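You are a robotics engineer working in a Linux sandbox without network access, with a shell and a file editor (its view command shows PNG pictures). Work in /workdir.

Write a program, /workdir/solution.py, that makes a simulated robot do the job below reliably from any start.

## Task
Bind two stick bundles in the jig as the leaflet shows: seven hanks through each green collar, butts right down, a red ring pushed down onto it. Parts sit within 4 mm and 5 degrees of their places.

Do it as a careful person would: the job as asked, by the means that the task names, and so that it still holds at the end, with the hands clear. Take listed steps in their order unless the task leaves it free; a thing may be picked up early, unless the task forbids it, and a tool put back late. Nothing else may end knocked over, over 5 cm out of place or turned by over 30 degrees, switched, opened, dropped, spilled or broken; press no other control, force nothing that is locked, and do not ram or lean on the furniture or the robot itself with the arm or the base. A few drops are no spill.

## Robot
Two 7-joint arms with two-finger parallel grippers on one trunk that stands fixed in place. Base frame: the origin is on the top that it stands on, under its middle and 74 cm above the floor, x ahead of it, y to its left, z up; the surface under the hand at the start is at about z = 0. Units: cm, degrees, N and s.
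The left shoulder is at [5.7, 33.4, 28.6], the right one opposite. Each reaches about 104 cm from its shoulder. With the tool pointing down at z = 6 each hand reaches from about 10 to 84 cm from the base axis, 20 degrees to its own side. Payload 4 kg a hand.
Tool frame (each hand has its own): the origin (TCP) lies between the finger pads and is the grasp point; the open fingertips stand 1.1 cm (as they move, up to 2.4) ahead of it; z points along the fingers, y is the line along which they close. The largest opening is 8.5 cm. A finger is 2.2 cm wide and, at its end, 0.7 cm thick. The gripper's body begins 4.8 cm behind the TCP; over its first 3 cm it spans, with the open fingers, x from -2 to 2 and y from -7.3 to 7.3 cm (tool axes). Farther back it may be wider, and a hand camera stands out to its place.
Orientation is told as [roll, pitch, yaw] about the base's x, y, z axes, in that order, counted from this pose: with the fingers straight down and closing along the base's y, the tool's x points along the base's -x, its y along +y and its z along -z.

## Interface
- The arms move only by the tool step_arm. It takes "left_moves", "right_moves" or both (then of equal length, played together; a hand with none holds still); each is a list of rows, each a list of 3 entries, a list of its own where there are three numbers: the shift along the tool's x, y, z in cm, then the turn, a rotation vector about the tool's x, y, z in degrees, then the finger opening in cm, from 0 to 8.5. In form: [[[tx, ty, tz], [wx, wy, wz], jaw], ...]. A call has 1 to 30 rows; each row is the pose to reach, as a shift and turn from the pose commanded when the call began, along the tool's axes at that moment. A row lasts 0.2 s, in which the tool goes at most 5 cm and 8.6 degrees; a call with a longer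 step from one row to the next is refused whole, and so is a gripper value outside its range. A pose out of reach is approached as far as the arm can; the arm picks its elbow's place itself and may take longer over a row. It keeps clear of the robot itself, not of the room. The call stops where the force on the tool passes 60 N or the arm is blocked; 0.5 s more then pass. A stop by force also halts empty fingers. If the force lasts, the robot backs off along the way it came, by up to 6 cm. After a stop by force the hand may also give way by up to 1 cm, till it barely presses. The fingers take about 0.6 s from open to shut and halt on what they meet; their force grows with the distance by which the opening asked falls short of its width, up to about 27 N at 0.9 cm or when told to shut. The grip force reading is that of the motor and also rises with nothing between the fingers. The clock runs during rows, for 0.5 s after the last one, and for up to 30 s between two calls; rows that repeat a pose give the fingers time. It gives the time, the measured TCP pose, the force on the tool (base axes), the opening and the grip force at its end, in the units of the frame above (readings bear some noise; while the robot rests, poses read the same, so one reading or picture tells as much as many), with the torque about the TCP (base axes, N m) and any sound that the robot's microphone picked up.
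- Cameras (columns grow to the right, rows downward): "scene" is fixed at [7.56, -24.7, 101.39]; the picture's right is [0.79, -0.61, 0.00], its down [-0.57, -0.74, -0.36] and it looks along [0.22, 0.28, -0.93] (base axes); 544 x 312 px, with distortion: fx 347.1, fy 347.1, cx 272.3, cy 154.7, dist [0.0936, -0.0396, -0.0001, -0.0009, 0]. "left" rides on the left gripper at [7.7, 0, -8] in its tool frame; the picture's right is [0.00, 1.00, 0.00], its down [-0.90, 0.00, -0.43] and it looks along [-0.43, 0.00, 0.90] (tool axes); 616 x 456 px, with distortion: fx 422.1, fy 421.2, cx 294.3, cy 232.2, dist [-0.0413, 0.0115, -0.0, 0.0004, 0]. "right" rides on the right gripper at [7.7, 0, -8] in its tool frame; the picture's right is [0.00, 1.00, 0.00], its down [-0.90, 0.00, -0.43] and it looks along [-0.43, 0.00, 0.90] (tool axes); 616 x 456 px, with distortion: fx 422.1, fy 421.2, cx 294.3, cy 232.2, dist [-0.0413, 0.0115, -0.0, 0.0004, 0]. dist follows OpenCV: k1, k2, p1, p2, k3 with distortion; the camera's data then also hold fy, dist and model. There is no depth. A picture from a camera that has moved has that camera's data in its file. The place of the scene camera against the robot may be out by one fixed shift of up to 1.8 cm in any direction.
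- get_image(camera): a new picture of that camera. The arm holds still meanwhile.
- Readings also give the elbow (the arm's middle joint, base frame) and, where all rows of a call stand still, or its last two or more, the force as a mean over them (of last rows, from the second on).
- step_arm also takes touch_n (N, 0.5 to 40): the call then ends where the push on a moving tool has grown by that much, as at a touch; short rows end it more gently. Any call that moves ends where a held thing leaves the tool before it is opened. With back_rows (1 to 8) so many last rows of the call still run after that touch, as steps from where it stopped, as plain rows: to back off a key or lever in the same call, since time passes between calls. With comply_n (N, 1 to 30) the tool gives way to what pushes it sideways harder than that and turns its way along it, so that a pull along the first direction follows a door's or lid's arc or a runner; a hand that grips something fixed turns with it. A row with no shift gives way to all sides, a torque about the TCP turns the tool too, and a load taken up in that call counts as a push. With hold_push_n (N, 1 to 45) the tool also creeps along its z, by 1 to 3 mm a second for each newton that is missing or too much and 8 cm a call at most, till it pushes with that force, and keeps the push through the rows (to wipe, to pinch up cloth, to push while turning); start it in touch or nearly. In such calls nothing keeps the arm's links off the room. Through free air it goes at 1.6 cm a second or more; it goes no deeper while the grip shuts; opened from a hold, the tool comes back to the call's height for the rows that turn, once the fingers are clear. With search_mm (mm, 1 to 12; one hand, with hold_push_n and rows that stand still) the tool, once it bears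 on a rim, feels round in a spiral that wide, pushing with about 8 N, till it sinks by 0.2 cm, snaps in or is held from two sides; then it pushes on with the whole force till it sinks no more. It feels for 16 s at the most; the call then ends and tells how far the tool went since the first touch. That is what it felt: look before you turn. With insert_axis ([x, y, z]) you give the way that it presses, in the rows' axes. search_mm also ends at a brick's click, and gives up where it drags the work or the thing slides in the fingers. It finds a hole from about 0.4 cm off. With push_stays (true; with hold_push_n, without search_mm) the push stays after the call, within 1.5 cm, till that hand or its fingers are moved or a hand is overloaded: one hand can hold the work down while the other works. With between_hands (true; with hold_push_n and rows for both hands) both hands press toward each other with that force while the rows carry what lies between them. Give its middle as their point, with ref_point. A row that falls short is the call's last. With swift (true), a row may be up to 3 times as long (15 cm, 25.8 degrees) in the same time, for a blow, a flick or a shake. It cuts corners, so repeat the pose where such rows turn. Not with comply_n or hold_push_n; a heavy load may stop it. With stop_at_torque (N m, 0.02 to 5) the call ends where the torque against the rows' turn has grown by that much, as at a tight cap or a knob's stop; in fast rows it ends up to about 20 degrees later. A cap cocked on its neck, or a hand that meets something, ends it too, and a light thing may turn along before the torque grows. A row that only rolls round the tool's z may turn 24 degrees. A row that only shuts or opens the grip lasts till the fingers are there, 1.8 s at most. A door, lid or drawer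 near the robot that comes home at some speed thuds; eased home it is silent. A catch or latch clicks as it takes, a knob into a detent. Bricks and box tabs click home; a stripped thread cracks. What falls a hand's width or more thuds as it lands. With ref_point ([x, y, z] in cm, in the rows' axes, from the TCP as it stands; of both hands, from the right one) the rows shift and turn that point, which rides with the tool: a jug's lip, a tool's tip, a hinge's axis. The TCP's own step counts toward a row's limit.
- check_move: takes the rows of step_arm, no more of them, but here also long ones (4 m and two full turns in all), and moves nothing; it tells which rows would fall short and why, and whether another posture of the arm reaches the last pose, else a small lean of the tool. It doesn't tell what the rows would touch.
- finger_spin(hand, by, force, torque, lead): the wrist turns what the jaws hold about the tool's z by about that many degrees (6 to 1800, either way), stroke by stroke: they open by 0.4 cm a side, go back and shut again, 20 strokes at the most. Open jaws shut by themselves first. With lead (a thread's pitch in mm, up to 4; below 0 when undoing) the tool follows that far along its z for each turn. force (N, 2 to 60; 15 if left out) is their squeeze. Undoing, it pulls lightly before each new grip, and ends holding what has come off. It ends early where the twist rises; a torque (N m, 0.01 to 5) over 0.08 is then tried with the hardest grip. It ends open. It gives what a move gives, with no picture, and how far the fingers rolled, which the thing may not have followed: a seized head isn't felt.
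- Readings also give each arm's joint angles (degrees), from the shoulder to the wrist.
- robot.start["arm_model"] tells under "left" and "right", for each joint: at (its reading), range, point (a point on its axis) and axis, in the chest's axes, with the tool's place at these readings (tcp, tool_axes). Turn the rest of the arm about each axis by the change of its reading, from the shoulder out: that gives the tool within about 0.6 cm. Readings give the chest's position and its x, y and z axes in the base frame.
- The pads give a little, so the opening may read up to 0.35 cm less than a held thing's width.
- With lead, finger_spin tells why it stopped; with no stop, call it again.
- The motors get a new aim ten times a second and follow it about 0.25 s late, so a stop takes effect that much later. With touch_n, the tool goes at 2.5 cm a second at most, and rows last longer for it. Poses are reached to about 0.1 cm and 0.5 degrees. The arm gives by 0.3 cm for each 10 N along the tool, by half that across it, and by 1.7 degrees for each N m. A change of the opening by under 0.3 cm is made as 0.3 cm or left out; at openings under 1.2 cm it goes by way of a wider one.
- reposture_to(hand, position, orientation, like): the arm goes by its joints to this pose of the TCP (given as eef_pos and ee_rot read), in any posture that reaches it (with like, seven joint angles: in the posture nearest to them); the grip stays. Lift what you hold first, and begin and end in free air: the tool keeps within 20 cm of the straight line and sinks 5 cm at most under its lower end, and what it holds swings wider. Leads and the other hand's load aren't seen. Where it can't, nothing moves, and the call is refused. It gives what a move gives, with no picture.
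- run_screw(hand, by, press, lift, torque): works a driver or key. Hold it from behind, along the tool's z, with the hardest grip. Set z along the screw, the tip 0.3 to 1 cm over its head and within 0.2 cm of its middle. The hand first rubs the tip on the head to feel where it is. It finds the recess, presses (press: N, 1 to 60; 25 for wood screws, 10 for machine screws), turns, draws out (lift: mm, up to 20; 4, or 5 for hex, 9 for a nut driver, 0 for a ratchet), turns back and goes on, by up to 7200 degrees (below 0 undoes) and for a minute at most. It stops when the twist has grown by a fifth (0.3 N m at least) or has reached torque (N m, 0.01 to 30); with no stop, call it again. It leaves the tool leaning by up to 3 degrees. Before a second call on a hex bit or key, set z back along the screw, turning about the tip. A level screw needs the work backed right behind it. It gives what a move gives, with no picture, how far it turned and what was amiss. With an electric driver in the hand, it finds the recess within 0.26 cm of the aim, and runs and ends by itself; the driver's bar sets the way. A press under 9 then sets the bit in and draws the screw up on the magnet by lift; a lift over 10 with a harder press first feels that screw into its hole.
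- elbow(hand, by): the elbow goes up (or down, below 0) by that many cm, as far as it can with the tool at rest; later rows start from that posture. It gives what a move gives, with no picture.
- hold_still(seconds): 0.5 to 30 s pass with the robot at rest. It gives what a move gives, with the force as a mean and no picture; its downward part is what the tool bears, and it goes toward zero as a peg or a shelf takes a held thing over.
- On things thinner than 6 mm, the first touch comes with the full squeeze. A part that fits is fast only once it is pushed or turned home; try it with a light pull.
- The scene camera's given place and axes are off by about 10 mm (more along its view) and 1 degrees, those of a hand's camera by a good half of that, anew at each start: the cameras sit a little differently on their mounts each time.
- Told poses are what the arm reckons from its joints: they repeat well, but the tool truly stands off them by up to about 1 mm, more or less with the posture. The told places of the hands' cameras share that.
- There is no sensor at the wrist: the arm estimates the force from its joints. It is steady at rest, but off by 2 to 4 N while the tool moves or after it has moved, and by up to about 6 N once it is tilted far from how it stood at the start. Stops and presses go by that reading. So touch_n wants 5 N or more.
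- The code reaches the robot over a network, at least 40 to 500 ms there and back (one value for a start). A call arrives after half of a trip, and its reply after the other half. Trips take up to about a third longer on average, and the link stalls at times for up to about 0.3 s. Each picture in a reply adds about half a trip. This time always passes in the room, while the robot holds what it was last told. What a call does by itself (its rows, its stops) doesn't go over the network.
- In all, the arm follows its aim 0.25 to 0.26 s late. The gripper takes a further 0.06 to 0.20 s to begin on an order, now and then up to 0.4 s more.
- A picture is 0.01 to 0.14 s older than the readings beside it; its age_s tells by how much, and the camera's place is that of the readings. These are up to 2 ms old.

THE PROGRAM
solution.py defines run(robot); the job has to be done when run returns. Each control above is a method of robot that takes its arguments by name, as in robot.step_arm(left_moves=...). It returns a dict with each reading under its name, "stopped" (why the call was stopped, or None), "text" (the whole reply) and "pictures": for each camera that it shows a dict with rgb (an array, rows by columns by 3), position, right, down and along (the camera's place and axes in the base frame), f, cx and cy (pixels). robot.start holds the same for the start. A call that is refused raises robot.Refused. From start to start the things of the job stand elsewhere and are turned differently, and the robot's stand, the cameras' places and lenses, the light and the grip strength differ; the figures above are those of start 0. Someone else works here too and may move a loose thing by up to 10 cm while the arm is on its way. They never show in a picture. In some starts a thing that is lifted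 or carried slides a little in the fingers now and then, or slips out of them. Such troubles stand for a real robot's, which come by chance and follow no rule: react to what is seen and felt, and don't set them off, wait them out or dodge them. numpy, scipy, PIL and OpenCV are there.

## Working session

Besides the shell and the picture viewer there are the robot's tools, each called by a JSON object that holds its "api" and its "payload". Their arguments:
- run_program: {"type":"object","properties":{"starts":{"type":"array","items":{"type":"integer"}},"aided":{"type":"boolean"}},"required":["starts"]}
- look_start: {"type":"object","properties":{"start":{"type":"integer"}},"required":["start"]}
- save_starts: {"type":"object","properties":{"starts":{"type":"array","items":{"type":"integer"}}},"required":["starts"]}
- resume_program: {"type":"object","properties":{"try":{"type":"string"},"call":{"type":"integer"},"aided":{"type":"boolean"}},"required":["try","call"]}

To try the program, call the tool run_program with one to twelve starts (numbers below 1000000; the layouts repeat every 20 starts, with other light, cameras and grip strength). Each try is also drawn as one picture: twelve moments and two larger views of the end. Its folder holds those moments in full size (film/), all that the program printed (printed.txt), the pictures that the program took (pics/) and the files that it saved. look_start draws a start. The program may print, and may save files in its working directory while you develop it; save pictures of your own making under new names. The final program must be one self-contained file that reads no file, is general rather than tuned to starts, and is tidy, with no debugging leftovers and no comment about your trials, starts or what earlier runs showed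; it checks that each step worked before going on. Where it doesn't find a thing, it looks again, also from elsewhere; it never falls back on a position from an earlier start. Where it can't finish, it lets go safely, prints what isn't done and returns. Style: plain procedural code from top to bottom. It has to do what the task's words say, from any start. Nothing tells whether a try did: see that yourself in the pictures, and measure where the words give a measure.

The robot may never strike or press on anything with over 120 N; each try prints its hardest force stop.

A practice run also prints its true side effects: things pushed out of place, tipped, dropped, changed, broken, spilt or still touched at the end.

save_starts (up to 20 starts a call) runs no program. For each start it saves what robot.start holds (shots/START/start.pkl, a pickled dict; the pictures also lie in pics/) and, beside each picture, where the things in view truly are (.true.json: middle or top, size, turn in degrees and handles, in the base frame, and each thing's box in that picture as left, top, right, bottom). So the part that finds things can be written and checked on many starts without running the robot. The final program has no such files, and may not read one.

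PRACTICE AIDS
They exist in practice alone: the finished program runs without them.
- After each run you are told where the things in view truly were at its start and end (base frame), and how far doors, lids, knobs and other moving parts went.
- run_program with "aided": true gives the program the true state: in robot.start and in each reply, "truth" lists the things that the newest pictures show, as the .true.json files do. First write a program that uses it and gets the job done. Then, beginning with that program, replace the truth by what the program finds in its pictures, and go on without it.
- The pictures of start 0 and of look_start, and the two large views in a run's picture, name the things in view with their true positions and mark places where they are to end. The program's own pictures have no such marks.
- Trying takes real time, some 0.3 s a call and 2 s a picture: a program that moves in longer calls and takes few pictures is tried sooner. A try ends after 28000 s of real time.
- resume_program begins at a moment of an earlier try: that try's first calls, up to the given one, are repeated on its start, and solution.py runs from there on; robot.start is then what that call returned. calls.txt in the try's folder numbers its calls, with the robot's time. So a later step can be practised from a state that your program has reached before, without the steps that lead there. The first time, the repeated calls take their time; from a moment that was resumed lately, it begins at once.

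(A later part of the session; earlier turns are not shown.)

{"api": "run_program", "payload": {"starts": [270,271,272,273,274,275,276,277,278,279]}}

```text
start 270: the program ran to its end; ended at 883 s after 457 calls; force stops 0; side effects: none; picture: runs/062_start270/film.png
truly, at the start (base frame, cm): palm stick hank middle [42.6, 34.5, 13.3], turned -90.0 degrees; palm stick hank middle [42.6, 29.5, 13.3], turned -90.0 degrees; palm stick hank middle [42.6, 24.5, 13.3], turned -90.0 degrees; palm stick hank middle [42.6, 19.5, 13.3], turned -90.0 degrees; palm stick hank middle [37.6, 32.0, 13.3], turned -90.0 degrees; palm stick hank middle [37.6, 27.0, 13.3], turned -90.0 degrees; palm stick hank middle [37.6, 22.0, 13.3], turned -90.0 degrees; green raffia collar middle [27.4, 16.4, 1.4], turned 4.0 degrees; red raffia ring middle [24.8, 33.3, 0.8], turned 91.0 degrees; palm stick hank middle [42.6, -17.5, 13.3], turned -90.0 degrees; palm stick hank middle [42.6, -22.5, 13.3], turned -90.0 degrees; palm stick hank middle [42.6, -27.5, 13.3], turned -90.0 degrees; palm stick hank middle [42.6, -32.5, 13.3], turned -90.0 degrees; palm stick hank middle [37.6, -20.0, 13.3], turned -90.0 degrees; palm stick hank middle [37.6, -25.0, 13.3], turned -90.0 degrees; palm stick hank middle [37.6, -30.0, 13.3], turned -90.0 degrees
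truly, at the end (base frame, cm): palm stick hank middle [33.3, 8.7, 13.7], turned -90.0 degrees; palm stick hank middle [34.6, 9.4, 13.7], turned -90.0 degrees; palm stick hank middle [35.7, 8.7, 13.7], turned -90.0 degrees; palm stick hank middle [34.5, 8.0, 13.7], turned -90.0 degrees; palm stick hank middle [33.3, 7.4, 13.7], turned -90.0 degrees; palm stick hank middle [35.6, 7.3, 13.7], turned -90.0 degrees; green raffia collar middle [34.5, 8.0, 4.8], turned -11.0 degrees; red raffia ring middle [34.5, 8.0, 7.0], turned -164.0 degrees; palm stick hank middle [34.5, -6.0, 13.7], turned -90.0 degrees; palm stick hank middle [35.7, -6.7, 13.7], turned -90.0 degrees; palm stick hank middle [33.3, -6.7, 13.7], turned -90.0 degrees; palm stick hank middle [35.7, -5.3, 13.7], turned -90.0 degrees; palm stick hank middle [34.5, -4.7, 13.7], turned -90.0 degrees; palm stick hank middle [33.4, -5.2, 13.7], turned -90.0 degrees; green raffia collar middle [34.5, -6.0, 4.8], turned -131.0 degrees; red raffia ring middle [34.5, -6.0, 7.0], turned 129.0 degrees
Both bundles are bound.

start 271: the program ran to its end; ended at 2298 s after 1063 calls; force stops 0; side effects: none; picture: runs/062_start271/film.png
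truly, at the start (base frame, cm): palm stick hank middle [42.6, 34.5, 13.3], turned -90.0 degrees; palm stick hank middle [42.6, 29.5, 13.3], turned -90.0 degrees; palm stick hank middle [42.6, 24.5, 13.3], turned -90.0 degrees; palm stick hank middle [42.6, 19.5, 13.3], turned -90.0 degrees; palm stick hank middle [37.6, 32.0, 13.3], turned -90.0 degrees; palm stick hank middle [37.6, 27.0, 13.3], turned -90.0 degrees; palm stick hank middle [37.6, 22.0, 13.3], turned -90.0 degrees; green raffia collar middle [25.9, 19.6, 1.4], turned 148.0 degrees; red raffia ring middle [17.6, 23.3, 0.8], turned 8.0 degrees; palm stick hank middle [42.6, -17.5, 13.3], turned -90.0 degrees; palm stick hank middle [42.6, -22.5, 13.3], turned -90.0 degrees; palm stick hank middle [42.6, -27.5, 13.3], turned -90.0 degrees; palm stick hank middle [42.6, -32.5, 13.3], turned -90.0 degrees; palm stick hank middle [37.6, -20.0, 13.3], turned -90.0 degrees; palm stick hank middle [37.6, -25.0, 13.3], turned -90.0 degrees; palm stick hank middle [37.6, -30.0, 13.3], turned -90.0 degrees
truly, at the end (base frame, cm): palm stick hank middle [33.2, 8.7, 13.7], turned -90.0 degrees; palm stick hank middle [35.7, 8.7, 13.7], turned -90.0 degrees; palm stick hank middle [33.3, 7.3, 13.7], turned 60.0 degrees; palm stick hank middle [34.5, 8.0, 13.7], turned -90.0 degrees; palm stick hank middle [34.5, 9.3, 13.7], turned -90.0 degrees; palm stick hank middle [34.5, 6.5, 13.7], turned 120.0 degrees; palm stick hank middle [35.6, 7.3, 13.7], turned -89.0 degrees; green raffia collar middle [34.5, 8.0, 4.8], turned 150.0 degrees; red raffia ring middle [34.5, 8.0, 7.0], turned -87.0 degrees; palm stick hank middle [34.5, -6.0, 13.7], turned -90.0 degrees; palm stick hank middle [35.8, -6.7, 13.7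], turned -90.0 degrees; palm stick hank middle [34.6, -7.3, 13.7], turned -90.0 degrees; palm stick hank middle [33.5, -6.7, 13.7], turned -90.0 degrees; palm stick hank middle [35.6, -5.3, 13.7], turned -89.0 degrees; palm stick hank middle [34.5, -4.6, 13.7], turned -90.0 degrees; palm stick hank middle [33.4, -5.3, 13.7], turned -90.0 degrees
Both bundles are bound.

start 272: the program ran to its end; ended at 2504 s after 1249 calls; force stops 0; side effects: none; picture: runs/062_start272/film.png
truly, at the start (base frame, cm): palm stick hank middle [37.6, 29.5, 13.3], turned -90.0 degrees; palm stick hank middle [37.6, 24.5, 13.3], turned -90.0 degrees; palm stick hank middle [37.6, 19.5, 13.3], turned -90.0 degrees; palm stick hank middle [37.6, 14.5, 13.3], turned -90.0 degrees; palm stick hank middle [32.6, 27.0, 13.3], turned -90.0 degrees; palm stick hank middle [32.6, 22.0, 13.3], turned -90.0 degrees; palm stick hank middle [32.6, 17.0, 13.3], turned -90.0 degrees; green raffia collar middle [18.8, 5.8, 1.4], turned -14.0 degrees; red raffia ring middle [23.2, 16.0, 0.8], turned 104.0 degrees; palm stick hank middle [37.6, -22.5, 13.3], turned -90.0 degrees; palm stick hank middle [37.6, -27.5, 13.3], turned -90.0 degrees; palm stick hank middle [37.6, -32.5, 13.3], turned -90.0 degrees; palm stick hank middle [37.6, -37.5, 13.3], turned -90.0 degrees; palm stick hank middle [32.6, -25.0, 13.3], turned -90.0 degrees; palm stick hank middle [32.6, -30.0, 13.3], turned -90.0 degrees; palm stick hank middle [32.6, -35.0, 13.3], turned -90.0 degrees
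truly, at the end (base frame, cm): palm stick hank middle [28.4, 2.3, 13.7], turned -89.0 degrees; palm stick hank middle [29.5, 1.5, 13.7], turned -90.0 degrees; palm stick hank middle [31.3, 3.7, 13.7], turned -95.0 degrees; palm stick hank middle [29.6, 2.7, 13.7], turned -90.0 degrees; palm stick hank middle [29.8, 4.8, 13.7], turned -96.0 degrees; palm stick hank middle [27.8, 3.5, 12.1], turned -82.0 degrees; palm stick hank middle [30.7, 2.3, 13.7], turned -90.0 degrees; green raffia collar middle [29.6, 3.1, 4.8], turned 12.0 degrees; red raffia ring middle [23.2, 16.0, 0.8], turned 104.0 degrees; palm stick hank middle [29.5, -11.0, 13.7], turned -90.0 degrees; palm stick hank middle [30.7, -11.6, 13.7], turned -90.0 degrees; palm stick hank middle [29.6, -12.3, 13.7], turned -90.0 degrees; palm stick hank middle [28.4, -11.7, 13.7], turned -90.0 degrees; palm stick hank middle [30.7, -10.3, 13.7], turned -90.0 degrees; palm stick hank middle [29.6, -9.6, 13.7], turned -90.0 degrees; palm stick hank middle [28.3, -10.3, 13.7], turned -90.0 degrees
Stopped: a fallen hank could not be reached.
Not done on the left: 0 collar, 1 hanks, 1 ring.
Not done on the right: 0 collar, 0 hanks, 1 ring.

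start 273: the program ran to its end; ended at 934 s after 484 calls; force stops 0; side effects: none; picture: runs/062_start273/film.png
truly, at the start (base frame, cm): palm stick hank middle [42.6, 24.5, 13.3], turned -90.0 degrees; palm stick hank middle [42.6, 19.5, 13.3], turned -90.0 degrees; palm stick hank middle [42.6, 14.5, 13.3], turned -90.0 degrees; palm stick hank middle [42.6, 9.5, 13.3], turned -90.0 degrees; palm stick hank middle [37.6, 22.0, 13.3], turned -90.0 degrees; palm stick hank middle [37.6, 17.0, 13.3], turned -90.0 degrees; palm stick hank middle [37.6, 12.0, 13.3], turned -90.0 degrees; green raffia collar middle [14.8, -3.5, 1.4], turned -100.0 degrees; red raffia ring middle [13.7, 17.3, 0.8], turned 157.0 degrees; palm stick hank middle [42.6, -27.5, 13.3], turned -90.0 degrees; palm stick hank middle [42.6, -32.5, 13.3], turned -90.0 degrees; palm stick hank middle [42.6, -37.5, 13.3], turned -90.0 degrees; palm stick hank middle [42.6, -42.5, 13.3], turned -90.0 degrees; palm stick hank middle [37.6, -30.0, 13.3], turned -90.0 degrees; palm stick hank middle [37.6, -35.0, 13.3], turned -90.0 degrees; palm stick hank middle [37.6, -40.0, 13.3], turned -90.0 degrees
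truly, at the end (base frame, cm): palm stick hank middle [33.3, -1.4, 13.7], turned -90.0 degrees; palm stick hank middle [34.5, -0.6, 13.7], turned -90.0 degrees; palm stick hank middle [35.8, -1.3, 13.7], turned -90.0 degrees; palm stick hank middle [34.5, -2.0, 13.7], turned -89.0 degrees; palm stick hank middle [33.4, -2.7, 13.7], turned -90.0 degrees; palm stick hank middle [34.4, -3.4, 13.7], turned -90.0 degrees; palm stick hank middle [35.6, -2.6, 13.7], turned -90.0 degrees; green raffia collar middle [34.5, -2.0, 4.8], turned -130.0 degrees; red raffia ring middle [34.5, -2.0, 7.0], turned 30.0 degrees; palm stick hank middle [34.5, -16.0, 13.7], turned -90.0 degrees; palm stick hank middle [35.6, -16.6, 13.7], turned -89.0 degrees; palm stick hank middle [33.5, -16.7, 13.7], turned -90.0 degrees; palm stick hank middle [35.7, -15.3, 13.7], turned -90.0 degrees; palm stick hank middle [34.5, -14.6, 13.7], turned -90.0 degrees; palm stick hank middle [33.5, -15.3, 13.7], turned -90.0 degrees; green raffia collar middle [34.5, -16.0, 4.8], turned -31.0 degrees
Both bundles are bound.

start 274: the program ran to its end; ended at 951 s after 490 calls; force stops 0; side effects: none; picture: runs/062_start274/film.png
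truly, at the start (base frame, cm): palm stick hank middle [42.6, 34.5, 13.3], turned -90.0 degrees; palm stick hank middle [42.6, 29.5, 13.3], turned -90.0 degrees; palm stick hank middle [42.6, 24.5, 13.3], turned -90.0 degrees; palm stick hank middle [42.6, 19.5, 13.3], turned -90.0 degrees; palm stick hank middle [37.6, 32.0, 13.3], turned -90.0 degrees; palm stick hank middle [37.6, 27.0, 13.3], turned -90.0 degrees; palm stick hank middle [37.6, 22.0, 13.3], turned -90.0 degrees; green raffia collar middle [14.1, 10.4, 1.4], turned 4.0 degrees; red raffia ring middle [20.1, 29.0, 0.8], turned -149.0 degrees; palm stick hank middle [42.6, -17.5, 13.3], turned -90.0 degrees; palm stick hank middle [42.6, -22.5, 13.3], turned -90.0 degrees; palm stick hank middle [42.6, -27.5, 13.3], turned -90.0 degrees; palm stick hank middle [42.6, -32.5, 13.3], turned -90.0 degrees; palm stick hank middle [37.6, -20.0, 13.3], turned -90.0 degrees; palm stick hank middle [37.6, -25.0, 13.3], turned -90.0 degrees; palm stick hank middle [37.6, -30.0, 13.3], turned -90.0 degrees
truly, at the end (base frame, cm): palm stick hank middle [33.4, 8.7, 13.7], turned -91.0 degrees; palm stick hank middle [34.5, 9.4, 13.7], turned -90.0 degrees; palm stick hank middle [35.7, 8.7, 13.7], turned -90.0 degrees; palm stick hank middle [34.5, 8.0, 13.7], turned -90.0 degrees; palm stick hank middle [33.5, 7.3, 13.7], turned -90.0 degrees; palm stick hank middle [34.5, 6.6, 13.7], turned -90.0 degrees; palm stick hank middle [35.7, 7.3, 13.7], turned -90.0 degrees; green raffia collar middle [34.5, 8.0, 4.8], turned -1.0 degrees; red raffia ring middle [34.5, 8.0, 7.0], turned 120.0 degrees; palm stick hank middle [34.5, -6.0, 13.7], turned -90.0 degrees; palm stick hank middle [35.8, -6.6, 13.7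], turned -91.0 degrees; palm stick hank middle [34.5, -7.5, 13.7], turned -90.0 degrees; palm stick hank middle [33.3, -6.6, 13.7], turned -90.0 degrees; palm stick hank middle [35.6, -5.3, 13.7], turned -90.0 degrees; palm stick hank middle [34.5, -4.6, 13.7], turned -90.0 degrees; palm stick hank middle [33.3, -5.3, 13.7], turned -90.0 degrees
Both bundles are bound.

start 275: the program ran to its end; ended at 876 s after 459 calls; force stops 0; side effects: none; picture: runs/062_start275/film.png
truly, at the start (base frame, cm): palm stick hank middle [42.6, 24.5, 13.3], turned -90.0 degrees; palm stick hank middle [42.6, 19.5, 13.3], turned -90.0 degrees; palm stick hank middle [42.6, 14.5, 13.3], turned -90.0 degrees; palm stick hank middle [42.6, 9.5, 13.3], turned -90.0 degrees; palm stick hank middle [37.6, 22.0, 13.3], turned -90.0 degrees; palm stick hank middle [37.6, 17.0, 13.3], turned -90.0 degrees; palm stick hank middle [37.6, 12.0, 13.3], turned -90.0 degrees; green raffia collar middle [21.8, -5.6, 1.4], turned 129.0 degrees; red raffia ring middle [18.8, 11.7, 0.8], turned -30.0 degrees; palm stick hank middle [42.6, -27.5, 13.3], turned -90.0 degrees; palm stick hank middle [42.6, -32.5, 13.3], turned -90.0 degrees; palm stick hank middle [42.6, -37.5, 13.3], turned -90.0 degrees; palm stick hank middle [42.6, -42.5, 13.3], turned -90.0 degrees; palm stick hank middle [37.6, -30.0, 13.3], turned -90.0 degrees; palm stick hank middle [37.6, -35.0, 13.3], turned -90.0 degrees; palm stick hank middle [37.6, -40.0, 13.3], turned -90.0 degrees
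truly, at the end (base frame, cm): palm stick hank middle [33.4, -1.3, 13.7], turned -90.0 degrees; palm stick hank middle [34.5, -0.6, 13.7], turned -90.0 degrees; palm stick hank middle [35.7, -1.3, 13.7], turned -90.0 degrees; palm stick hank middle [34.5, -2.0, 13.7], turned -90.0 degrees; palm stick hank middle [33.3, -2.7, 13.7], turned -90.0 degrees; palm stick hank middle [35.6, -2.6, 13.7], turned -90.0 degrees; green raffia collar middle [34.5, -2.0, 4.8], turned 131.0 degrees; red raffia ring middle [34.5, -2.0, 7.0], turned -128.0 degrees; palm stick hank middle [34.5, -16.0, 13.7], turned -90.0 degrees; palm stick hank middle [35.8, -16.7, 13.7], turned -90.0 degrees; palm stick hank middle [34.6, -17.3, 13.7], turned -90.0 degrees; palm stick hank middle [33.3, -16.6, 13.7], turned -90.0 degrees; palm stick hank middle [35.8, -15.4, 13.7], turned -90.0 degrees; palm stick hank middle [34.5, -14.6, 13.7], turned -90.0 degrees; palm stick hank middle [33.2, -15.3, 13.7], turned -90.0 degrees; green raffia collar middle [34.5, -16.0, 4.8], turned 161.0 degrees
Both bundles are bound.

start 276: the program ran to its end; ended at 934 s after 464 calls; force stops 0; side effects: none; picture: runs/062_start276/film.png
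truly, at the start (base frame, cm): palm stick hank middle [42.6, 24.5, 13.3], turned -90.0 degrees; palm stick hank middle [42.6, 19.5, 13.3], turned -90.0 degrees; palm stick hank middle [42.6, 14.5, 13.3], turned -90.0 degrees; palm stick hank middle [42.6, 9.5, 13.3], turned -90.0 degrees; palm stick hank middle [37.6, 22.0, 13.3], turned -90.0 degrees; palm stick hank middle [37.6, 17.0, 13.3], turned -90.0 degrees; palm stick hank middle [37.6, 12.0, 13.3], turned -90.0 degrees; green raffia collar middle [25.8, 8.9, 1.4], turned -56.0 degrees; red raffia ring middle [20.2, 19.3, 0.8], turned -44.0 degrees; palm stick hank middle [42.6, -27.5, 13.3], turned -90.0 degrees; palm stick hank middle [42.6, -32.5, 13.3], turned -90.0 degrees; palm stick hank middle [42.6, -37.5, 13.3], turned -90.0 degrees; palm stick hank middle [42.6, -42.5, 13.3], turned -90.0 degrees; palm stick hank middle [37.6, -30.0, 13.3], turned -90.0 degrees; palm stick hank middle [37.6, -35.0, 13.3], turned -90.0 degrees; palm stick hank middle [37.6, -40.0, 13.3], turned -90.0 degrees
truly, at the end (base frame, cm): palm stick hank middle [33.3, -1.3, 13.7], turned -90.0 degrees; palm stick hank middle [34.5, -0.6, 13.7], turned -90.0 degrees; palm stick hank middle [35.7, -1.3, 13.7], turned -90.0 degrees; palm stick hank middle [34.5, -2.0, 13.7], turned -89.0 degrees; palm stick hank middle [33.4, -2.7, 13.7], turned -90.0 degrees; palm stick hank middle [34.5, -3.4, 13.7], turned -89.0 degrees; palm stick hank middle [35.7, -2.7, 13.7], turned -91.0 degrees; green raffia collar middle [34.5, -2.0, 4.8], turned -60.0 degrees; red raffia ring middle [34.5, -2.0, 7.0], turned -45.0 degrees; palm stick hank middle [34.5, -16.0, 13.7], turned -90.0 degrees; palm stick hank middle [35.7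, -16.7, 13.7], turned -90.0 degrees; palm stick hank middle [33.3, -16.7, 13.7], turned -88.0 degrees; palm stick hank middle [35.6, -15.3, 13.7], turned -90.0 degrees; palm stick hank middle [34.5, -14.6, 13.7], turned -90.0 degrees; palm stick hank middle [33.4, -15.3, 13.7], turned -91.0 degrees; green raffia collar middle [34.5, -16.0, 4.8], turned 62.0 degrees
Both bundles are bound.

start 277: the program ran to its end; ended at 1113 s after 584 calls; force stops 0; side effects: none; picture: runs/062_start277/film.png
truly, at the start (base frame, cm): palm stick hank middle [42.6, 44.5, 13.3], turned -90.0 degrees; palm stick hank middle [42.6, 39.5, 13.3], turned -90.0 degrees; palm stick hank middle [42.6, 34.5, 13.3], turned -90.0 degrees; palm stick hank middle [42.6, 29.5, 13.3], turned -90.0 degrees; palm stick hank middle [37.6, 42.0, 13.3], turned -90.0 degrees; palm stick hank middle [37.6, 37.0, 13.3], turned -90.0 degrees; palm stick hank middle [37.6, 32.0, 13.3], turned -90.0 degrees; green raffia collar middle [23.4, 9.0, 1.4], turned -109.0 degrees; red raffia ring middle [25.4, 28.6, 0.8], turned -130.0 degrees; palm stick hank middle [42.6, -7.5, 13.3], turned -90.0 degrees; palm stick hank middle [42.6, -12.5, 13.3], turned -90.0 degrees; palm stick hank middle [42.6, -17.5, 13.3], turned -90.0 degrees; palm stick hank middle [42.6, -22.5, 13.3], turned -90.0 degrees; palm stick hank middle [37.6, -10.0, 13.3], turned -90.0 degrees; palm stick hank middle [37.6, -15.0, 13.3], turned -90.0 degrees; palm stick hank middle [37.6, -20.0, 13.3], turned -90.0 degrees
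truly, at the end (base frame, cm): palm stick hank middle [33.3, 18.7, 13.7], turned -90.0 degrees; palm stick hank middle [34.5, 19.4, 13.7], turned -91.0 degrees; palm stick hank middle [35.7, 18.7, 13.7], turned -89.0 degrees; palm stick hank middle [34.5, 18.0, 13.7], turned -90.0 degrees; palm stick hank middle [33.5, 17.3, 13.7], turned -90.0 degrees; palm stick hank middle [35.7, 17.4, 13.7], turned -91.0 degrees; green raffia collar middle [34.5, 18.0, 4.8], turned -99.0 degrees; red raffia ring middle [34.4, 18.0, 7.0], turned 151.0 degrees; palm stick hank middle [34.5, 4.0, 13.7], turned -60.0 degrees; palm stick hank middle [35.6, 3.3, 13.7], turned -90.0 degrees; palm stick hank middle [34.5, 2.7, 13.7], turned -90.0 degrees; palm stick hank middle [33.2, 3.3, 13.7], turned -90.0 degrees; palm stick hank middle [35.7, 4.7, 13.7], turned -120.0 degrees; palm stick hank middle [34.5, 5.5, 13.7], turned -90.0 degrees; palm stick hank middle [33.3, 4.7, 13.7], turned -90.0 degrees; green raffia collar middle [34.5, 4.0, 4.8], turned -60.0 degrees
Both bundles are bound.

start 278: the program ran to its end; ended at 878 s after 456 calls; force stops 0; side effects: none; picture: runs/062_start278/film.png
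truly, at the start (base frame, cm): palm stick hank middle [42.6, 44.5, 13.3], turned -90.0 degrees; palm stick hank middle [42.6, 39.5, 13.3], turned -90.0 degrees; palm stick hank middle [42.6, 34.5, 13.3], turned -90.0 degrees; palm stick hank middle [42.6, 29.5, 13.3], turned -90.0 degrees; palm stick hank middle [37.6, 42.0, 13.3], turned -90.0 degrees; palm stick hank middle [37.6, 37.0, 13.3], turned -90.0 degrees; palm stick hank middle [37.6, 32.0, 13.3], turned -90.0 degrees; green raffia collar middle [23.3, 23.9, 1.4], turned 73.0 degrees; red raffia ring middle [27.1, 32.1, 0.8], turned 15.0 degrees; palm stick hank middle [42.6, -7.5, 13.3], turned -90.0 degrees; palm stick hank middle [42.6, -12.5, 13.3], turned -90.0 degrees; palm stick hank middle [42.6, -17.5, 13.3], turned -90.0 degrees; palm stick hank middle [42.6, -22.5, 13.3], turned -90.0 degrees; palm stick hank middle [37.6, -10.0, 13.3], turned -90.0 degrees; palm stick hank middle [37.6, -15.0, 13.3], turned -90.0 degrees; palm stick hank middle [37.6, -20.0, 13.3], turned -90.0 degrees
truly, at the end (base frame, cm): palm stick hank middle [33.2, 18.7, 13.7], turned -90.0 degrees; palm stick hank middle [34.5, 19.4, 13.7], turned -90.0 degrees; palm stick hank middle [35.7, 18.7, 13.7], turned -90.0 degrees; palm stick hank middle [34.5, 18.0, 13.7], turned -90.0 degrees; palm stick hank middle [33.3, 17.3, 13.7], turned -90.0 degrees; palm stick hank middle [34.5, 16.5, 13.7], turned -90.0 degrees; palm stick hank middle [35.7, 17.3, 13.7], turned -90.0 degrees; green raffia collar middle [34.5, 18.0, 4.8], turned 43.0 degrees; red raffia ring middle [34.5, 18.0, 7.0], turned -60.0 degrees; palm stick hank middle [34.5, 4.0, 13.7], turned -90.0 degrees; palm stick hank middle [35.7, 3.3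, 13.7], turned -90.0 degrees; palm stick hank middle [34.4, 2.6, 13.7], turned -90.0 degrees; palm stick hank middle [33.3, 3.3, 13.7], turned -90.0 degrees; palm stick hank middle [35.7, 4.7, 13.7], turned -90.0 degrees; palm stick hank middle [34.5, 5.4, 13.7], turned -90.0 degrees; palm stick hank middle [33.4, 4.8, 13.7], turned -90.0 degrees
Both bundles are bound.

start 279: the program ran to its end; ended at 965 s after 457 calls; force stops 0; side effects: none; picture: runs/062_start279/film.png
truly, at the start (base frame, cm): palm stick hank middle [42.6, 34.5, 13.3], turned -90.0 degrees; palm stick hank middle [42.6, 29.5, 13.3], turned -90.0 degrees; palm stick hank middle [42.6, 24.5, 13.3], turned -90.0 degrees; palm stick hank middle [42.6, 19.5, 13.3], turned -90.0 degrees; palm stick hank middle [37.6, 32.0, 13.3], turned -90.0 degrees; palm stick hank middle [37.6, 27.0, 13.3], turned -90.0 degrees; palm stick hank middle [37.6, 22.0, 13.3], turned -90.0 degrees; green raffia collar middle [24.4, 16.9, 1.4], turned 82.0 degrees; red raffia ring middle [16.8, 24.3, 0.8], turned -130.0 degrees; palm stick hank middle [42.6, -17.5, 13.3], turned -90.0 degrees; palm stick hank middle [42.6, -22.5, 13.3], turned -90.0 degrees; palm stick hank middle [42.6, -27.5, 13.3], turned -90.0 degrees; palm stick hank middle [42.6, -32.5, 13.3], turned -90.0 degrees; palm stick hank middle [37.6, -20.0, 13.3], turned -90.0 degrees; palm stick hank middle [37.6, -25.0, 13.3], turned -90.0 degrees; palm stick hank middle [37.6, -30.0, 13.3], turned -90.0 degrees
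truly, at the end (base frame, cm): palm stick hank middle [33.2, 8.7, 13.7], turned -90.0 degrees; palm stick hank middle [34.5, 9.4, 13.7], turned -90.0 degrees; palm stick hank middle [35.8, 8.7, 13.7], turned -90.0 degrees; palm stick hank middle [34.5, 8.0, 13.7], turned -90.0 degrees; palm stick hank middle [33.3, 7.3, 13.7], turned -90.0 degrees; palm stick hank middle [34.5, 6.6, 13.7], turned -90.0 degrees; palm stick hank middle [35.7, 7.3, 13.7], turned -90.0 degrees; green raffia collar middle [34.5, 8.0, 4.8], turned 83.0 degrees; red raffia ring middle [34.5, 8.0, 7.0], turned 0.0 degrees; palm stick hank middle [34.5, -6.0, 13.7], turned -90.0 degrees; palm stick hank middle [35.6, -6.7, 13.7], turned -90.0 degrees; palm stick hank middle [33.4, -6.7, 13.7], turned -90.0 degrees; palm stick hank middle [35.9, -5.3, 13.7], turned -90.0 degrees; palm stick hank middle [34.5, -4.6, 13.7], turned -91.0 degrees; palm stick hank middle [33.3, -5.3, 13.7], turned -90.0 degrees; green raffia collar middle [34.5, -6.0, 4.8], turned -101.0 degrees
Both bundles are bound.
```

```bash
cd /workdir && ls runs/062_start272 && ls runs/062_start272/pics | wc -l && cat runs/062_start272/printed.txt | tail -5 && head -c 1500 runs/062_start272/calls.txt && cat scratch/v.py && wc -l src/*.py
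```

```text
calls.txt
film
film.png
pics
printed.txt
solution.py
624
Stopped: a fallen hank could not be reached.
Not done on the left: 0 collar, 1 hanks, 1 ring.
Not done on the right: 0 collar, 0 hanks, 1 ring.
1 0.8 s step_arm
2 3.9 s reposture_to
3 5.0 s step_arm
4 7.9 s reposture_to
5 8.0 s check_move
6 11.2 s step_arm
7 11.3 s get_image
8 11.9 s check_move
9 14.9 s step_arm
10 15.1 s get_image
11 15.3 s check_move
12 18.3 s step_arm
13 18.4 s get_image
14 18.7 s check_move
15 20.7 s step_arm
16 20.8 s get_image
17 21.1 s check_move
18 24.5 s step_arm
19 24.6 s get_image
20 24.9 s check_move
21 28.1 s step_arm
22 28.2 s get_image
23 28.5 s check_move
24 30.9 s step_arm
25 31.0 s get_image
26 31.7 s check_move
27 34.5 s step_arm
28 34.7 s get_image
29 36.2 s step_arm
30 39.0 s reposture_to
31 39.2 s check_move
32 42.4 s step_arm
33 42.5 s get_image
34 43.0 s check_move
35 46.1 s step_arm
36 46.2 s get_image
37 46.4 s check_move
38 49.5 s step_arm
39 49.6 s get_image
40 49.8 s check_move
41 52.0 s step_arm
42 52.1 s get_image
43 52.4 s check_move
44 55.8 s step_arm
45 55.9 s get_image
46 56.2 s check_move
47 59.4 s step_arm
48 59.5 s get_image
49 59.8 s check_move
50 62.3 s step_arm
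51 62.5 s get_image
52 63.1 s check_move
53 66.2 s step_arm
54 66.3 s get_image
55 67.2 s check_move
56 69.4 s step_arm
57 69.5 s get_image
58 69.8 s check_move
59 72.2 s step_arm
60 72.3 s get_image
61 72.5 s check_move
62 75.0 s step_arm
63 75.1 s get_image
64 75.3 s check_move
65 77.6 s step_arm
66 77.7 s get_image
67 77.9 s check_move
68 80.4 s step_arm
69 80.5 s get_image
70 85.8 s check_move
71 87.0 s step_arm
72 90.1 s step_arm
73 90.2 s get_image
74 91.4 s step_arm
75 91.5 s get_image
76 94.0 s import sys; sys.path.insert(0,'/workdir/scratch')
from off import *
run=sys.argv[1]; fs=files(run,sys.argv[2]); a,b=int(sys.argv[3]),int(sys.argv[4])
fs=[f for f in fs if a<=int(f.split('/')[-1].split('_')[0])<=b]
print([f.split('/')[-1][:3] for f in fs])
ims=[]
for f in fs[:int(sys.argv[5]) if len(sys.argv)>5 else 12]:
    im=cv2.resize(cv2.imread(f),None,fx=.7,fy=.7,interpolation=cv2.INTER_AREA); cv2.putText(im,f.split('/')[-1],(5,20),0,.6,(0,255,255),2); ims.append(im)
sheet(ims,4)
   53 src/a_head.py
  369 src/b_vision.py
  127 src/ba_stray.py
  289 src/c_motion.py
  746 src/d_job.py
   62 src/z_dev.py
 1646 total
```

View /workdir/runs/062_start272/film.png

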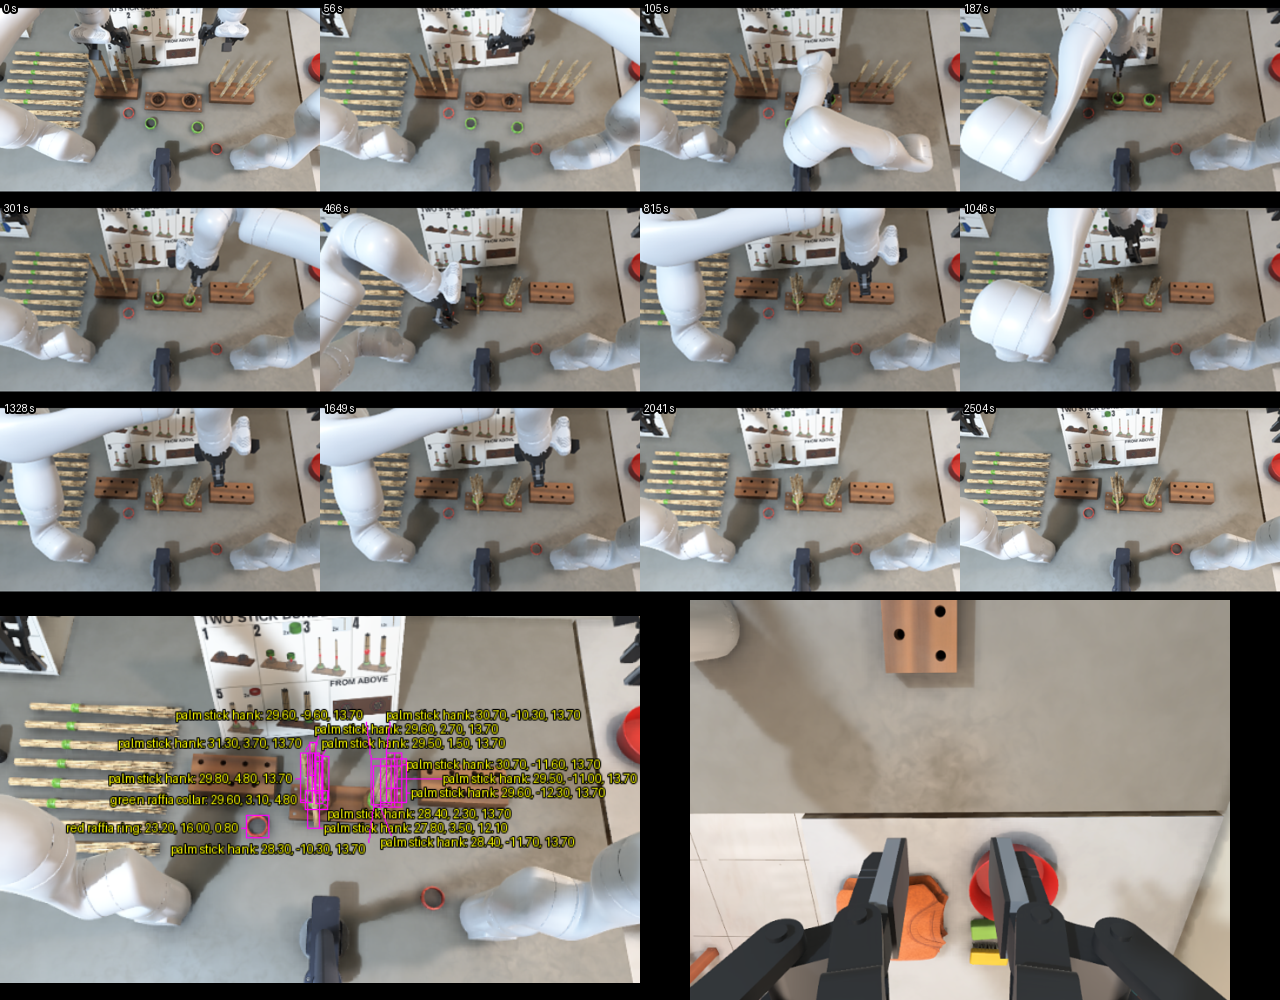

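```bash
cd /workdir && cat src/a_head.py && sed -n 1,400p src/d_job.py
```

```text
"""Bind two stick bundles in the jig: collars, centre hanks, outer hanks, rings.

Lengths are in cm and angles in degrees. A hand's pose is (x, y, z, yaw, pitch, roll), a place on the
table is (x, y, yaw). Collars and rings are "bands". Each hand serves the socket and the rack on its
own side, and helps the other with a part that has fallen.
"""
from contextlib import suppress
from itertools import combinations, cycle, islice, product
from types import SimpleNamespace

import cv2
import numpy as np
from scipy.ndimage import gaussian_filter1d, map_coordinates, maximum_filter
from scipy.optimize import least_squares, minimize
from scipy.spatial import KDTree
from scipy.spatial.transform import Rotation

# The robot.
SIDE = {'left': 1, 'right': -1}
OTHER = {'left': 'right', 'right': 'left'}
CAMERA = np.array([7.7, 0, -8])
CAMERA_TILT = 25.7
UPPER_ARM, FOREARM, WRIST = 42.0, 31.4, 31.0
TRAVEL_Z, TABLE_EDGE_X = 34.0, -9.0
UP = np.array([0, 0, 1.0])

# The jig, the racks and the parts.
SOCKET_Y, RIM_Z, LEDGE_Z, FLOOR_Z, CELL_PITCH = 7.0, 4.15, 3.4, 1.2, 1.37
RACK_OFFSET, RACK_Z, HOLE_FLOOR_Z = (5.0, 26.0), 4.0, 0.8
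HOLES = [(2.5, -7.5), (-2.5, -5), (2.5, -2.5), (-2.5, 0), (2.5, 2.5), (-2.5, 5), (2.5, 7.5)]
BAND_R, BORE_R, BAND_BEVEL = 2.35, 2.07, 0.3
HEIGHT = {'collar': 2.8, 'ring': 1.6}
HANK_LENGTH, HANK_R, TIES = 25.0, 0.6, (7.8, 15.33)
COLLAR_TOP_Z = LEDGE_Z + HEIGHT['collar']
BUNDLE_TOP_Z = FLOOR_Z + HANK_LENGTH

bot = SimpleNamespace()


class Mishap(Exception):
    """A step went wrong and has to be begun again."""


class Slip(Mishap):
    """The part has left the fingers."""


class Short(Mishap):
    """The arm has gone as far toward a pose as it can."""


class NoWay(Mishap):
    """A part can't be found or reached as things stand."""


# ---------------------------------------------------------------- getting to know the bench

def socket(side, z, jig=None):
    return at(bot.jig[side] if jig is None else jig, 0, SIDE[side] * SOCKET_Y, z)


def around(side, jig, bearing, radius):
    """A spot round a socket; bearing 90 is toward the middle of the jig, 180 toward the robot."""
    turn = np.radians(bearing)
    return at(jig, radius * np.cos(turn), SIDE[side] * (SOCKET_Y - radius * np.sin(turn)), 0)


def cell(side, jig, bearing):
    """The spot of a hank in its bundle; the centre one has no bearing."""
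    return socket(side, 0, jig) if bearing is None else around(side, jig, bearing, CELL_PITCH - 0.08)


def hole(side, index):
    x, y = HOLES[index]
    return at(bot.rack[side], x, SIDE[side] * y, HOLE_FLOOR_Z)


def work_yaw(hand):
    """The yaw that turns the hand's camera toward the middle of the jig."""
    return 90 * SIDE[hand] + bot.jig[hand][2]


def views(hand, stations):
    """Pictures from stations (x, y toward the hand's own side, height, yaw to that side, pitch), one by one."""
    take_turn(hand)
    if bot.jaw[hand] < 8.5:
        jaws(hand, 8.5)
    for x, y, height, yaw, pitch in stations:
        goal = view((x, y * SIDE[hand]), height, yaw * SIDE[hand], pitch)
        way = [lifted(bot.aim[hand], TRAVEL_Z), lifted(goal, TRAVEL_Z), goal]
        if reachable(hand, way):
            move(hand, *way)
            yield look(hand)


OVERVIEW = [(27, 2, 55, 90, 25), (27, 30, 55, 90, 25), (16, 14, 52, 120, 15), (14, -8, 55, 90, 25),
            (38, 10, 52, 90, 15)]
OUTSKIRTS = [(45, 24, 52, 90, 15), (40, 44, 52, 90, 10), (24, 48, 55, 90, 10), (18, 30, 52, 150, 10)]


def learn_jig(hand):
    """Finds the jig and calibrates the hand's camera on it."""
    bot.mount[hand] = np.zeros(6)
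    jig = next((place for place in map(find_jig, views(hand, OVERVIEW + OUTSKIRTS)) if place is not None), None)
    if jig is None:
        raise Mishap('the jig was not found')
    x, y = jig[0], jig[1] * SIDE[hand]
    pics = list(views(hand, [(x, y + 2, 42, 20, 20), (x + 10, y + 2, 41, 90, 18), (x - 8, y + 2, 41, 90, 18),
                             (x, y + 5, 41, 170, 5), (x, y + 9, 40, 90, 0), (x, y + 5, 22, 90, 0)]))
    bot.jig[hand] = calibrate(hand, pics, jig)
    if bot.jig[hand] is None:
        raise Mishap('the views of the jig do not agree')


def learn_rack(hand):
    near = at(bot.jig[hand], RACK_OFFSET[0], SIDE[hand] * RACK_OFFSET[1], 0) + [0, 0, bot.jig[hand][2]]
    x, y = near[0], near[1] * SIDE[hand]
    for pic in views(hand, [(x - 2, y - 2, 43, 90, 10), (x - 6, y, 48, 90, 20), (x + 5, y - 4, 48, 90, 15)]):
        bot.rack[hand] = find_rack(pic, near)
        if bot.rack[hand] is not None:
            return
    raise Mishap('the rack was not found')


def jig_in(pic):
    """The jig's place as this very picture has it, so that the errors of the arm's posture drop out."""
    place = refine(pic, JIG, bot.jig[pic.hand])
    return bot.jig[pic.hand] if place is None else place


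def apart(a, b):
    """The level distance of two points."""
    return np.linalg.norm(a[:2] - b[:2])


def loose_bands(pics, kind):
    """The bands of a kind, as (centre, axis), but for those at a socket that has its collar."""
    return [(centre, axis) for centre, axis, quality in find_bands(pics, kind)
            if quality > (0.45 if axis[2] == 1 else 0.75)
            and all(apart(centre, socket(side, 0)) > 3 for side in bot.collars)]


def survey(side, kind):
    """Looks over the bench for the loose bands; returns the one of a kind that is handiest for a side."""
    pics = []
    for hand, stations in product((side, OTHER[side]), (OVERVIEW, OUTSKIRTS)):
        pics += views(hand, stations)
        bot.bands = {name: loose_bands(pics, name) for name in HEIGHT}
        if bot.bands[kind]:
            take_turn(side)
            return max(bot.bands[kind], key=lambda band: band[0][1] * SIDE[side] + 100 * (
                min(apart(band[0], socket(side, 0)), apart(band[0], shelf(side))) < 3.5))
    raise NoWay(f'no loose {kind} was found')


# ---------------------------------------------------------------- handling bands

YAWS = np.arange(-60, 301, 15)
PITCHES = (0, -15, 15, -30, 30, -45, 45)
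BAND_OPENING = 7.0
NUDGES = np.array([(0, 0), (0, 0), (0, 1), (0, -1), (1, 0), (-1, 0)])


def shelf(side):
    """A spot on the rack's top from which a ring can be taken from the side."""
    return at(bot.rack[side], 0, -6.5 * SIDE[side], RACK_Z)


def band_grip(kind, spot, yaw, pitch):
    """The pose that has a band, resting at the spot, between the ends of the pads."""
    pose = posed(spot, yaw, pitch)
    clear = 1.3 if kind == 'collar' else 0.45
    rise = clear + 0.9 * np.cos(np.radians(pitch)) + 1.1 * abs(np.sin(np.radians(pitch)))
    return shifted(pose, rise * UP - 1.2 * tool_axes(pose)[:, 2])


def way_to_band(hand, kind, spot, angles, height, opening=BAND_OPENING):
    """The best way to a band's spot at one of the (yaw, pitch), with a last stop at a height above it."""
    grips = [band_grip(kind, spot, *pair) for pair in angles]
    ways = [[*way, grip] for grip in grips
            for way in routes(hand, shifted(grip, (height - 5) * UP - 5 * tool_axes(grip)[:, 2]))]
    return best_way(options(hand, ways, spot, 2.2, opening))[1]


def level_pitch(axis):
    """The pitch that levels a band whose axis is given in the tool's axes."""
    return -np.degrees(np.arctan(axis[0] / axis[2]))


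def band_shift(hand, kind, centre, axis):
    """Checks that a band is still in its place, and tells how far it is off."""
    seen, _, quality = fit_band([look(hand)], kind, centre, axis, (1, 1, 0))
    note('pick', kind, centre, axis, seen - centre, quality)
    if quality < 0.3 or apart(seen, centre) > 1.5:
        raise Mishap(f'the {kind} is no longer where it was')
    return seen - centre


def pick_band(hand, kind, band, angles, by_faces=False):
    """Takes a band across, or by the top of its faces. Returns its centre and its axis in the tool's axes."""
    centre, axis = band
    spot, across = foot(kind, centre, axis), HEIGHT[kind] if by_faces else 2 * BAND_R
    for floor in (0, RACK_Z):
        if abs(spot[2] - floor) < 0.8:
            centre, spot = centre + UP * (floor - spot[2]), spot + UP * (floor - spot[2])
    *way, grip = way_to_band(hand, kind, spot + 1.8 * by_faces * UP, angles, 9, across + 2.3)
    jaws(hand, across + 2.3)
    move(hand, *way)
    shift = band_shift(hand, kind, centre, axis)
    grip, centre = shifted(grip, shift), centre + shift
    bot.failed.append(grip)
    move(hand, shifted(grip, 3.5 * UP - 4 * (spot[2] > 5) * tool_axes(grip)[:, 2]))
    band_shift(hand, kind, centre, axis)
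    if not move(hand, grip, step=0.5, touch=8):
        if bot.aim[hand][2] > grip[2] + 0.6:
            raise Mishap(f'the fingers met something beside the {kind}')
        move(hand, shifted(bot.aim[hand], 0.2 * UP))
    grasp(hand, across - 0.4, across + 0.5)
    bot.failed.pop()
    bot.bands[kind] = [other for other in bot.bands[kind] if apart(other[0], centre) > 2]
    return in_tool(hand, centre), axis @ measured(hand)[1]


def held_band(hand, kind, centre):
    """Measures the band in the fingers and levels it. Returns its centre in the tool's axes, and the jig's place."""
    pic = look(hand)
    tilts = Rotation.from_rotvec(np.outer([0, -25, 25], measured(hand)[1][:, 1]), degrees=True).apply(UP)
    near = in_base(hand, centre)
    fits = [fit_band([pic], kind, near, axis, (0.5, 0.5, 0.5), 8) for axis in tilts]
    seen, axis, quality = max(fits, key=lambda fit: fit[2] + 0.5 * fit[1][2] - 0.1 * np.linalg.norm(fit[0] - near))
    centre, jig, pitch = in_tool(hand, seen), jig_in(pic), level_pitch(axis @ measured(hand)[1])
    note('held', kind, centre, pitch - bot.aim[hand][4], quality)
    if quality < 0.4:
        raise Mishap(f'the {kind} could not be made out in the fingers')
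    if abs(pitch - bot.aim[hand][4]) > 30 or abs(pitch) > 82:
        raise Mishap(f'the {kind} has turned too far in the fingers')
    if abs(pitch - bot.aim[hand][4]) > 3:
        move(hand, [*bot.aim[hand][:4], pitch])
    return centre, jig


def let_go(hand):
    """Opens the fingers and draws them back from a band."""
    jaws(hand, BAND_OPENING)
    move(hand, shifted(bot.aim[hand], 2 * UP - 5 * tool_axes(bot.aim[hand])[:, 2]))


def set_band(hand, kind, centre, spot_on):
    """Sets the held band down on the spot that spot_on gives for the jig's place."""
    angles = product(SIDE[hand] * YAWS, [bot.aim[hand][4]])
    move(hand, *way_to_band(hand, kind, spot_on(bot.jig[hand]), angles, 11)[:-1])
    for nudge in 0.3 * NUDGES:
        hover = bot.aim[hand]
        centre, jig = held_band(hand, kind, centre)
        rest = spot_on(jig) + [*nudge, HEIGHT[kind] / 2]
        move(hand, steered(hand, centre, rest + 3.0 * UP))
        move(hand, steered(hand, centre, rest + 1.4 * UP), step=0.5, touch=6)
        move(hand, steered(hand, centre, rest - 0.6 * UP), step=0.12, touch=6)
        note('set', kind, in_base(hand, centre) - rest, bot.now['stopped'] is not None)
        if in_base(hand, centre)[2] < rest[2] + 0.4:
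            let_go(hand)
            return
        move(hand, lifted(bot.aim[hand], hover[2]), hover)
    raise Mishap(f'the {kind} would not go down to its place')


def lay_down(hand, kind, centre, level):
    """Lays the held band on a free spot before the jig, as near to the pitch that levels it as there is room for.

    One that is left aslant tips flat as the fingers open.
    """
    spots = sorted((at(bot.jig[hand], -9.5, y, 0) for y in (0, 4, -4, 8, -8, 12, -12)), key=crowding)[:4]
    pitches = dict.fromkeys(np.clip(level, -most, most + 5) for most in (50, 30, 15) if most > min(abs(level), 89) - 40)
    move(hand, shifted(bot.aim[hand], 8 * UP))
    for pitch, spot in product(pitches, spots):
        with suppress(NoWay):
            move(hand, *way_to_band(hand, kind, spot, product(SIDE[hand] * YAWS, [pitch]), 9)[:-1])
            move(hand, steered(hand, centre, spot + 4.5 * UP))
            move(hand, steered(hand, centre, spot), step=0.2, touch=6)
            return let_go(hand)
    raise NoWay('there is no clear way to a free spot')


def lay_flat(hand, kind, band):
    """Takes a band that is tilted or awkward to reach, and lays it down before the jig.

    Where it has rolled up against something, it is only brought out by its faces at first.
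    """
    take_turn(hand)
    axis = band[1]
    heading = np.degrees(np.arctan2(axis[1], axis[0]))
    try:
        yaws = SIDE[hand] * YAWS if axis[2] == 1 else yaws_along(hand, heading)
        centre, axis = pick_band(hand, kind, band, product(yaws, PITCHES))
        level = level_pitch(axis)
    except NoWay:
        if axis[2] > 0.35:
            raise
        centre, _ = pick_band(hand, kind, band, product(yaws_along(hand, heading + 90), PITCHES), by_faces=True)
        level = 0
    lay_down(hand, kind, centre, level)


def crowding(spot):
    """How closely the robot's post and the loose bands hem a spot in."""
    gaps = [apart(spot, other) for bands in bot.bands.values() for other, _ in bands]
    return 10 - min(10, apart(spot, ROBOT[0]) - 6, *gaps)


def yaws_along(hand, heading):
    """The yaws within the hand's range at which its fingers close across a heading."""
    return [yaw for yaw in heading + 180 * np.arange(-3, 4) if YAWS[0] <= yaw * SIDE[hand] <= YAWS[-1]]


def bring_band(side, kind, band, spot_on):
    """Brings a loose band to a spot; one that lies badly is laid before the jig first, by whichever hand can."""
    if band[1][2] == 1:
        with suppress(NoWay):
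            centre, axis = pick_band(side, kind, band, product(SIDE[side] * YAWS, PITCHES))
            return set_band(side, kind, centre, spot_on)
    try:
        if bot.held[side]:
            lay_down(side, kind, centre, level_pitch(axis))
        else:
            lay_flat(side, kind, band)
    except NoWay:
        put_back(side)
        lay_flat(OTHER[side], kind, band)
    raise Mishap(f'the {kind} had to be laid down first')


def put_back(hand):
    """Sets what the hand holds down where it was taken from, and lets go."""
    if bot.held[hand]:
        origin = bot.origin[hand]
        front = at(bot.jig[hand], -7.5, SIDE[hand] * 12, TRAVEL_Z)
        if apart(origin, bot.aim[hand]) > 1:
            move(hand, lifted(bot.aim[hand], TRAVEL_Z), front, lifted(origin, TRAVEL_Z), step=3)
        move(hand, lifted(origin, origin[2] + 5))
        move(hand, origin, step=0.3, touch=6)
        jaws(hand, width(hand) + 2)
        move(hand, shifted(bot.aim[hand], 2 * UP - 5 * tool_axes(bot.aim[hand])[:, 2]))


# ---------------------------------------------------------------- step 1: the collars

def collar_error(hand):
    """How far the collar in the hand's socket is off its middle, seen from straight above; None if there is none."""
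    pose = posed((0, 0, 0), work_yaw(hand), 12)
    pose = shifted(pose, socket(hand, 33) - tool_axes(pose) @ CAMERA)
    move(hand, lifted(bot.aim[hand], TRAVEL_Z), lifted(pose, TRAVEL_Z), pose)
    pic = look(hand)
    middle = socket(hand, LEDGE_Z + HEIGHT['collar'] / 2, jig_in(pic))
    centre, _, quality = fit_band([pic], 'collar', middle, UP, (0.5, 0.5, 0))
    note('collar', centre - middle, quality)
    return centre - middle if quality > 0.45 else None


def centre_collar(hand, error):
    """Takes hold of the collar in its socket and shifts it by its error."""
    grip = band_grip('collar', socket(hand, LEDGE_Z), work_yaw(hand), 0)
    along = tool_axes(grip)[:, 0]
    jaws(hand, BAND_OPENING)
    move(hand, shifted(grip, 12 * UP), shifted(grip, 3 * UP))
    move(hand, grip, step=0.5, touch=8)
    grasp(hand, 4.3, 5.2)
    start = measured(hand)[0]
    move(hand, shifted(grip, 0.5 * UP))
    move(hand, steered(hand, np.zeros(3), start - along * (error @ along)), step=0.1, touch=6)
    let_go(hand)


def seat_collar(side):
    band = survey(side, 'collar')
    if apart(band[0], socket(side, 0)) > 0.6 or collar_error(side) is None:
        bring_band(side, 'collar', band, lambda jig: socket(side, LEDGE_Z, jig))
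    for allowed in (0.12, 0.15, 0.25):
        error = collar_error(side)
        if error is None:
            break
        if np.linalg.norm(error) < allowed:
            bot.collars.append(side)
            return
        centre_collar(side, error)
    raise Mishap('the collar does not sit in the middle of its socket')


# ---------------------------------------------------------------- steps 2 and 3: the hanks

CELLS = (None, 30, 330, 90, 270, 150, 210)
HANK_GRIP_Z, CARRY_Z, RELEASE_Z = 25.2, 33.0, BUNDLE_TOP_Z + 2.6
HANK_OPENING = 3.0


def take_hank(hand):
    """Draws the nearest hank from the hand's rack. Once a hank has fallen, it is first set straight in its hole."""
    spot = hole(hand, bot.holes[hand][0]) * [1, 1, 0]
    for turn in (90, 0) if bot.shaken else (0,):
        jaws(hand, 4.2)
        move(hand, lifted(bot.aim[hand], 30), posed(spot + 30 * UP, work_yaw(hand) + turn * SIDE[hand]))
        if not move(hand, spot + HANK_GRIP_Z * UP, step=0.6, touch=7):
            bot.shaken = True
            raise Mishap('the fingers met something beside a hank')
        if turn:
            jaws(hand, 1.4)
    bot.holes[hand].pop(0)
    bot.strays[hand].append(spot)
    grasp(hand, 0.7, 1.5)
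    move(hand, spot + CARRY_Z * UP, step=2)


def carry_hank(hand, side):
    """Takes an upright hank out between the standing ones and holds it before a socket."""
    start, goal = bot.aim[hand], stand(hand, side)
    standing = KDTree(np.vstack([standing_hanks(), ROBOT[:1]])[:, :2])

    def cost(way):
        points = between([start, *way], 0.5, 90)[:, :2]
        return len(points) / 20 + (np.maximum(3 - standing.query(points)[0], 0) ** 2).sum()

    steps = [shifted(start, turned(heading)[:, 0] * length) for heading in range(0, 360, 30) for length in (0, 4, 8)]
    move(hand, *min(([step, np.r_[goal[0], step[1] + aside, goal[2:]], goal] for step in steps for aside in (0, -5, 5)),
                    key=cost), step=3)


def stand(hand, side):
    """The pose in which a hand holds a hank before a socket."""
    return posed(around(side, bot.jig[hand], 180, 7.5) + CARRY_Z * UP, work_yaw(hand))


def held_hank(hand):
    """Measures the held hank and sets it upright. Returns its butt in the tool's axes, and the jig's place."""
    for _ in range(3):
        pic = look(hand)
        butt, down, clarity = fit_hank(pic, *measured(hand), HANK_GRIP_Z - HOLE_FLOOR_Z)
        if clarity > 3:
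            butt, pitch = in_tool(hand, butt), level_pitch(down @ measured(hand)[1])
            if abs(pitch - bot.aim[hand][4]) > 1:
                move(hand, [*bot.aim[hand][:4], pitch])
            return butt, jig_in(pic)
        move(hand, shifted(bot.aim[hand], [-1.5, -1.5 * SIDE[hand], 0]))
    raise Mishap('the hank could not be made out in the fingers')


def set_hank(hand, side, bearing):
    """Brings the held hank round the bundle, feeds it into its cell and lets it down."""
    last = 180 if bearing is None else bearing
    for nudge in 0.15 * NUDGES:
        start = bot.aim[hand]
        butt, jig = held_hank(hand)
        target = cell(side, jig, bearing) + [*nudge, 0]
        spots = [around(side, jig, b, 4.8) for b in np.linspace(180, last, abs(last - 180) // 30 + 1)]
        way = [steered(hand, butt, spot + (COLLAR_TOP_Z + 2.4) * UP) for spot in spots + [target]]
```

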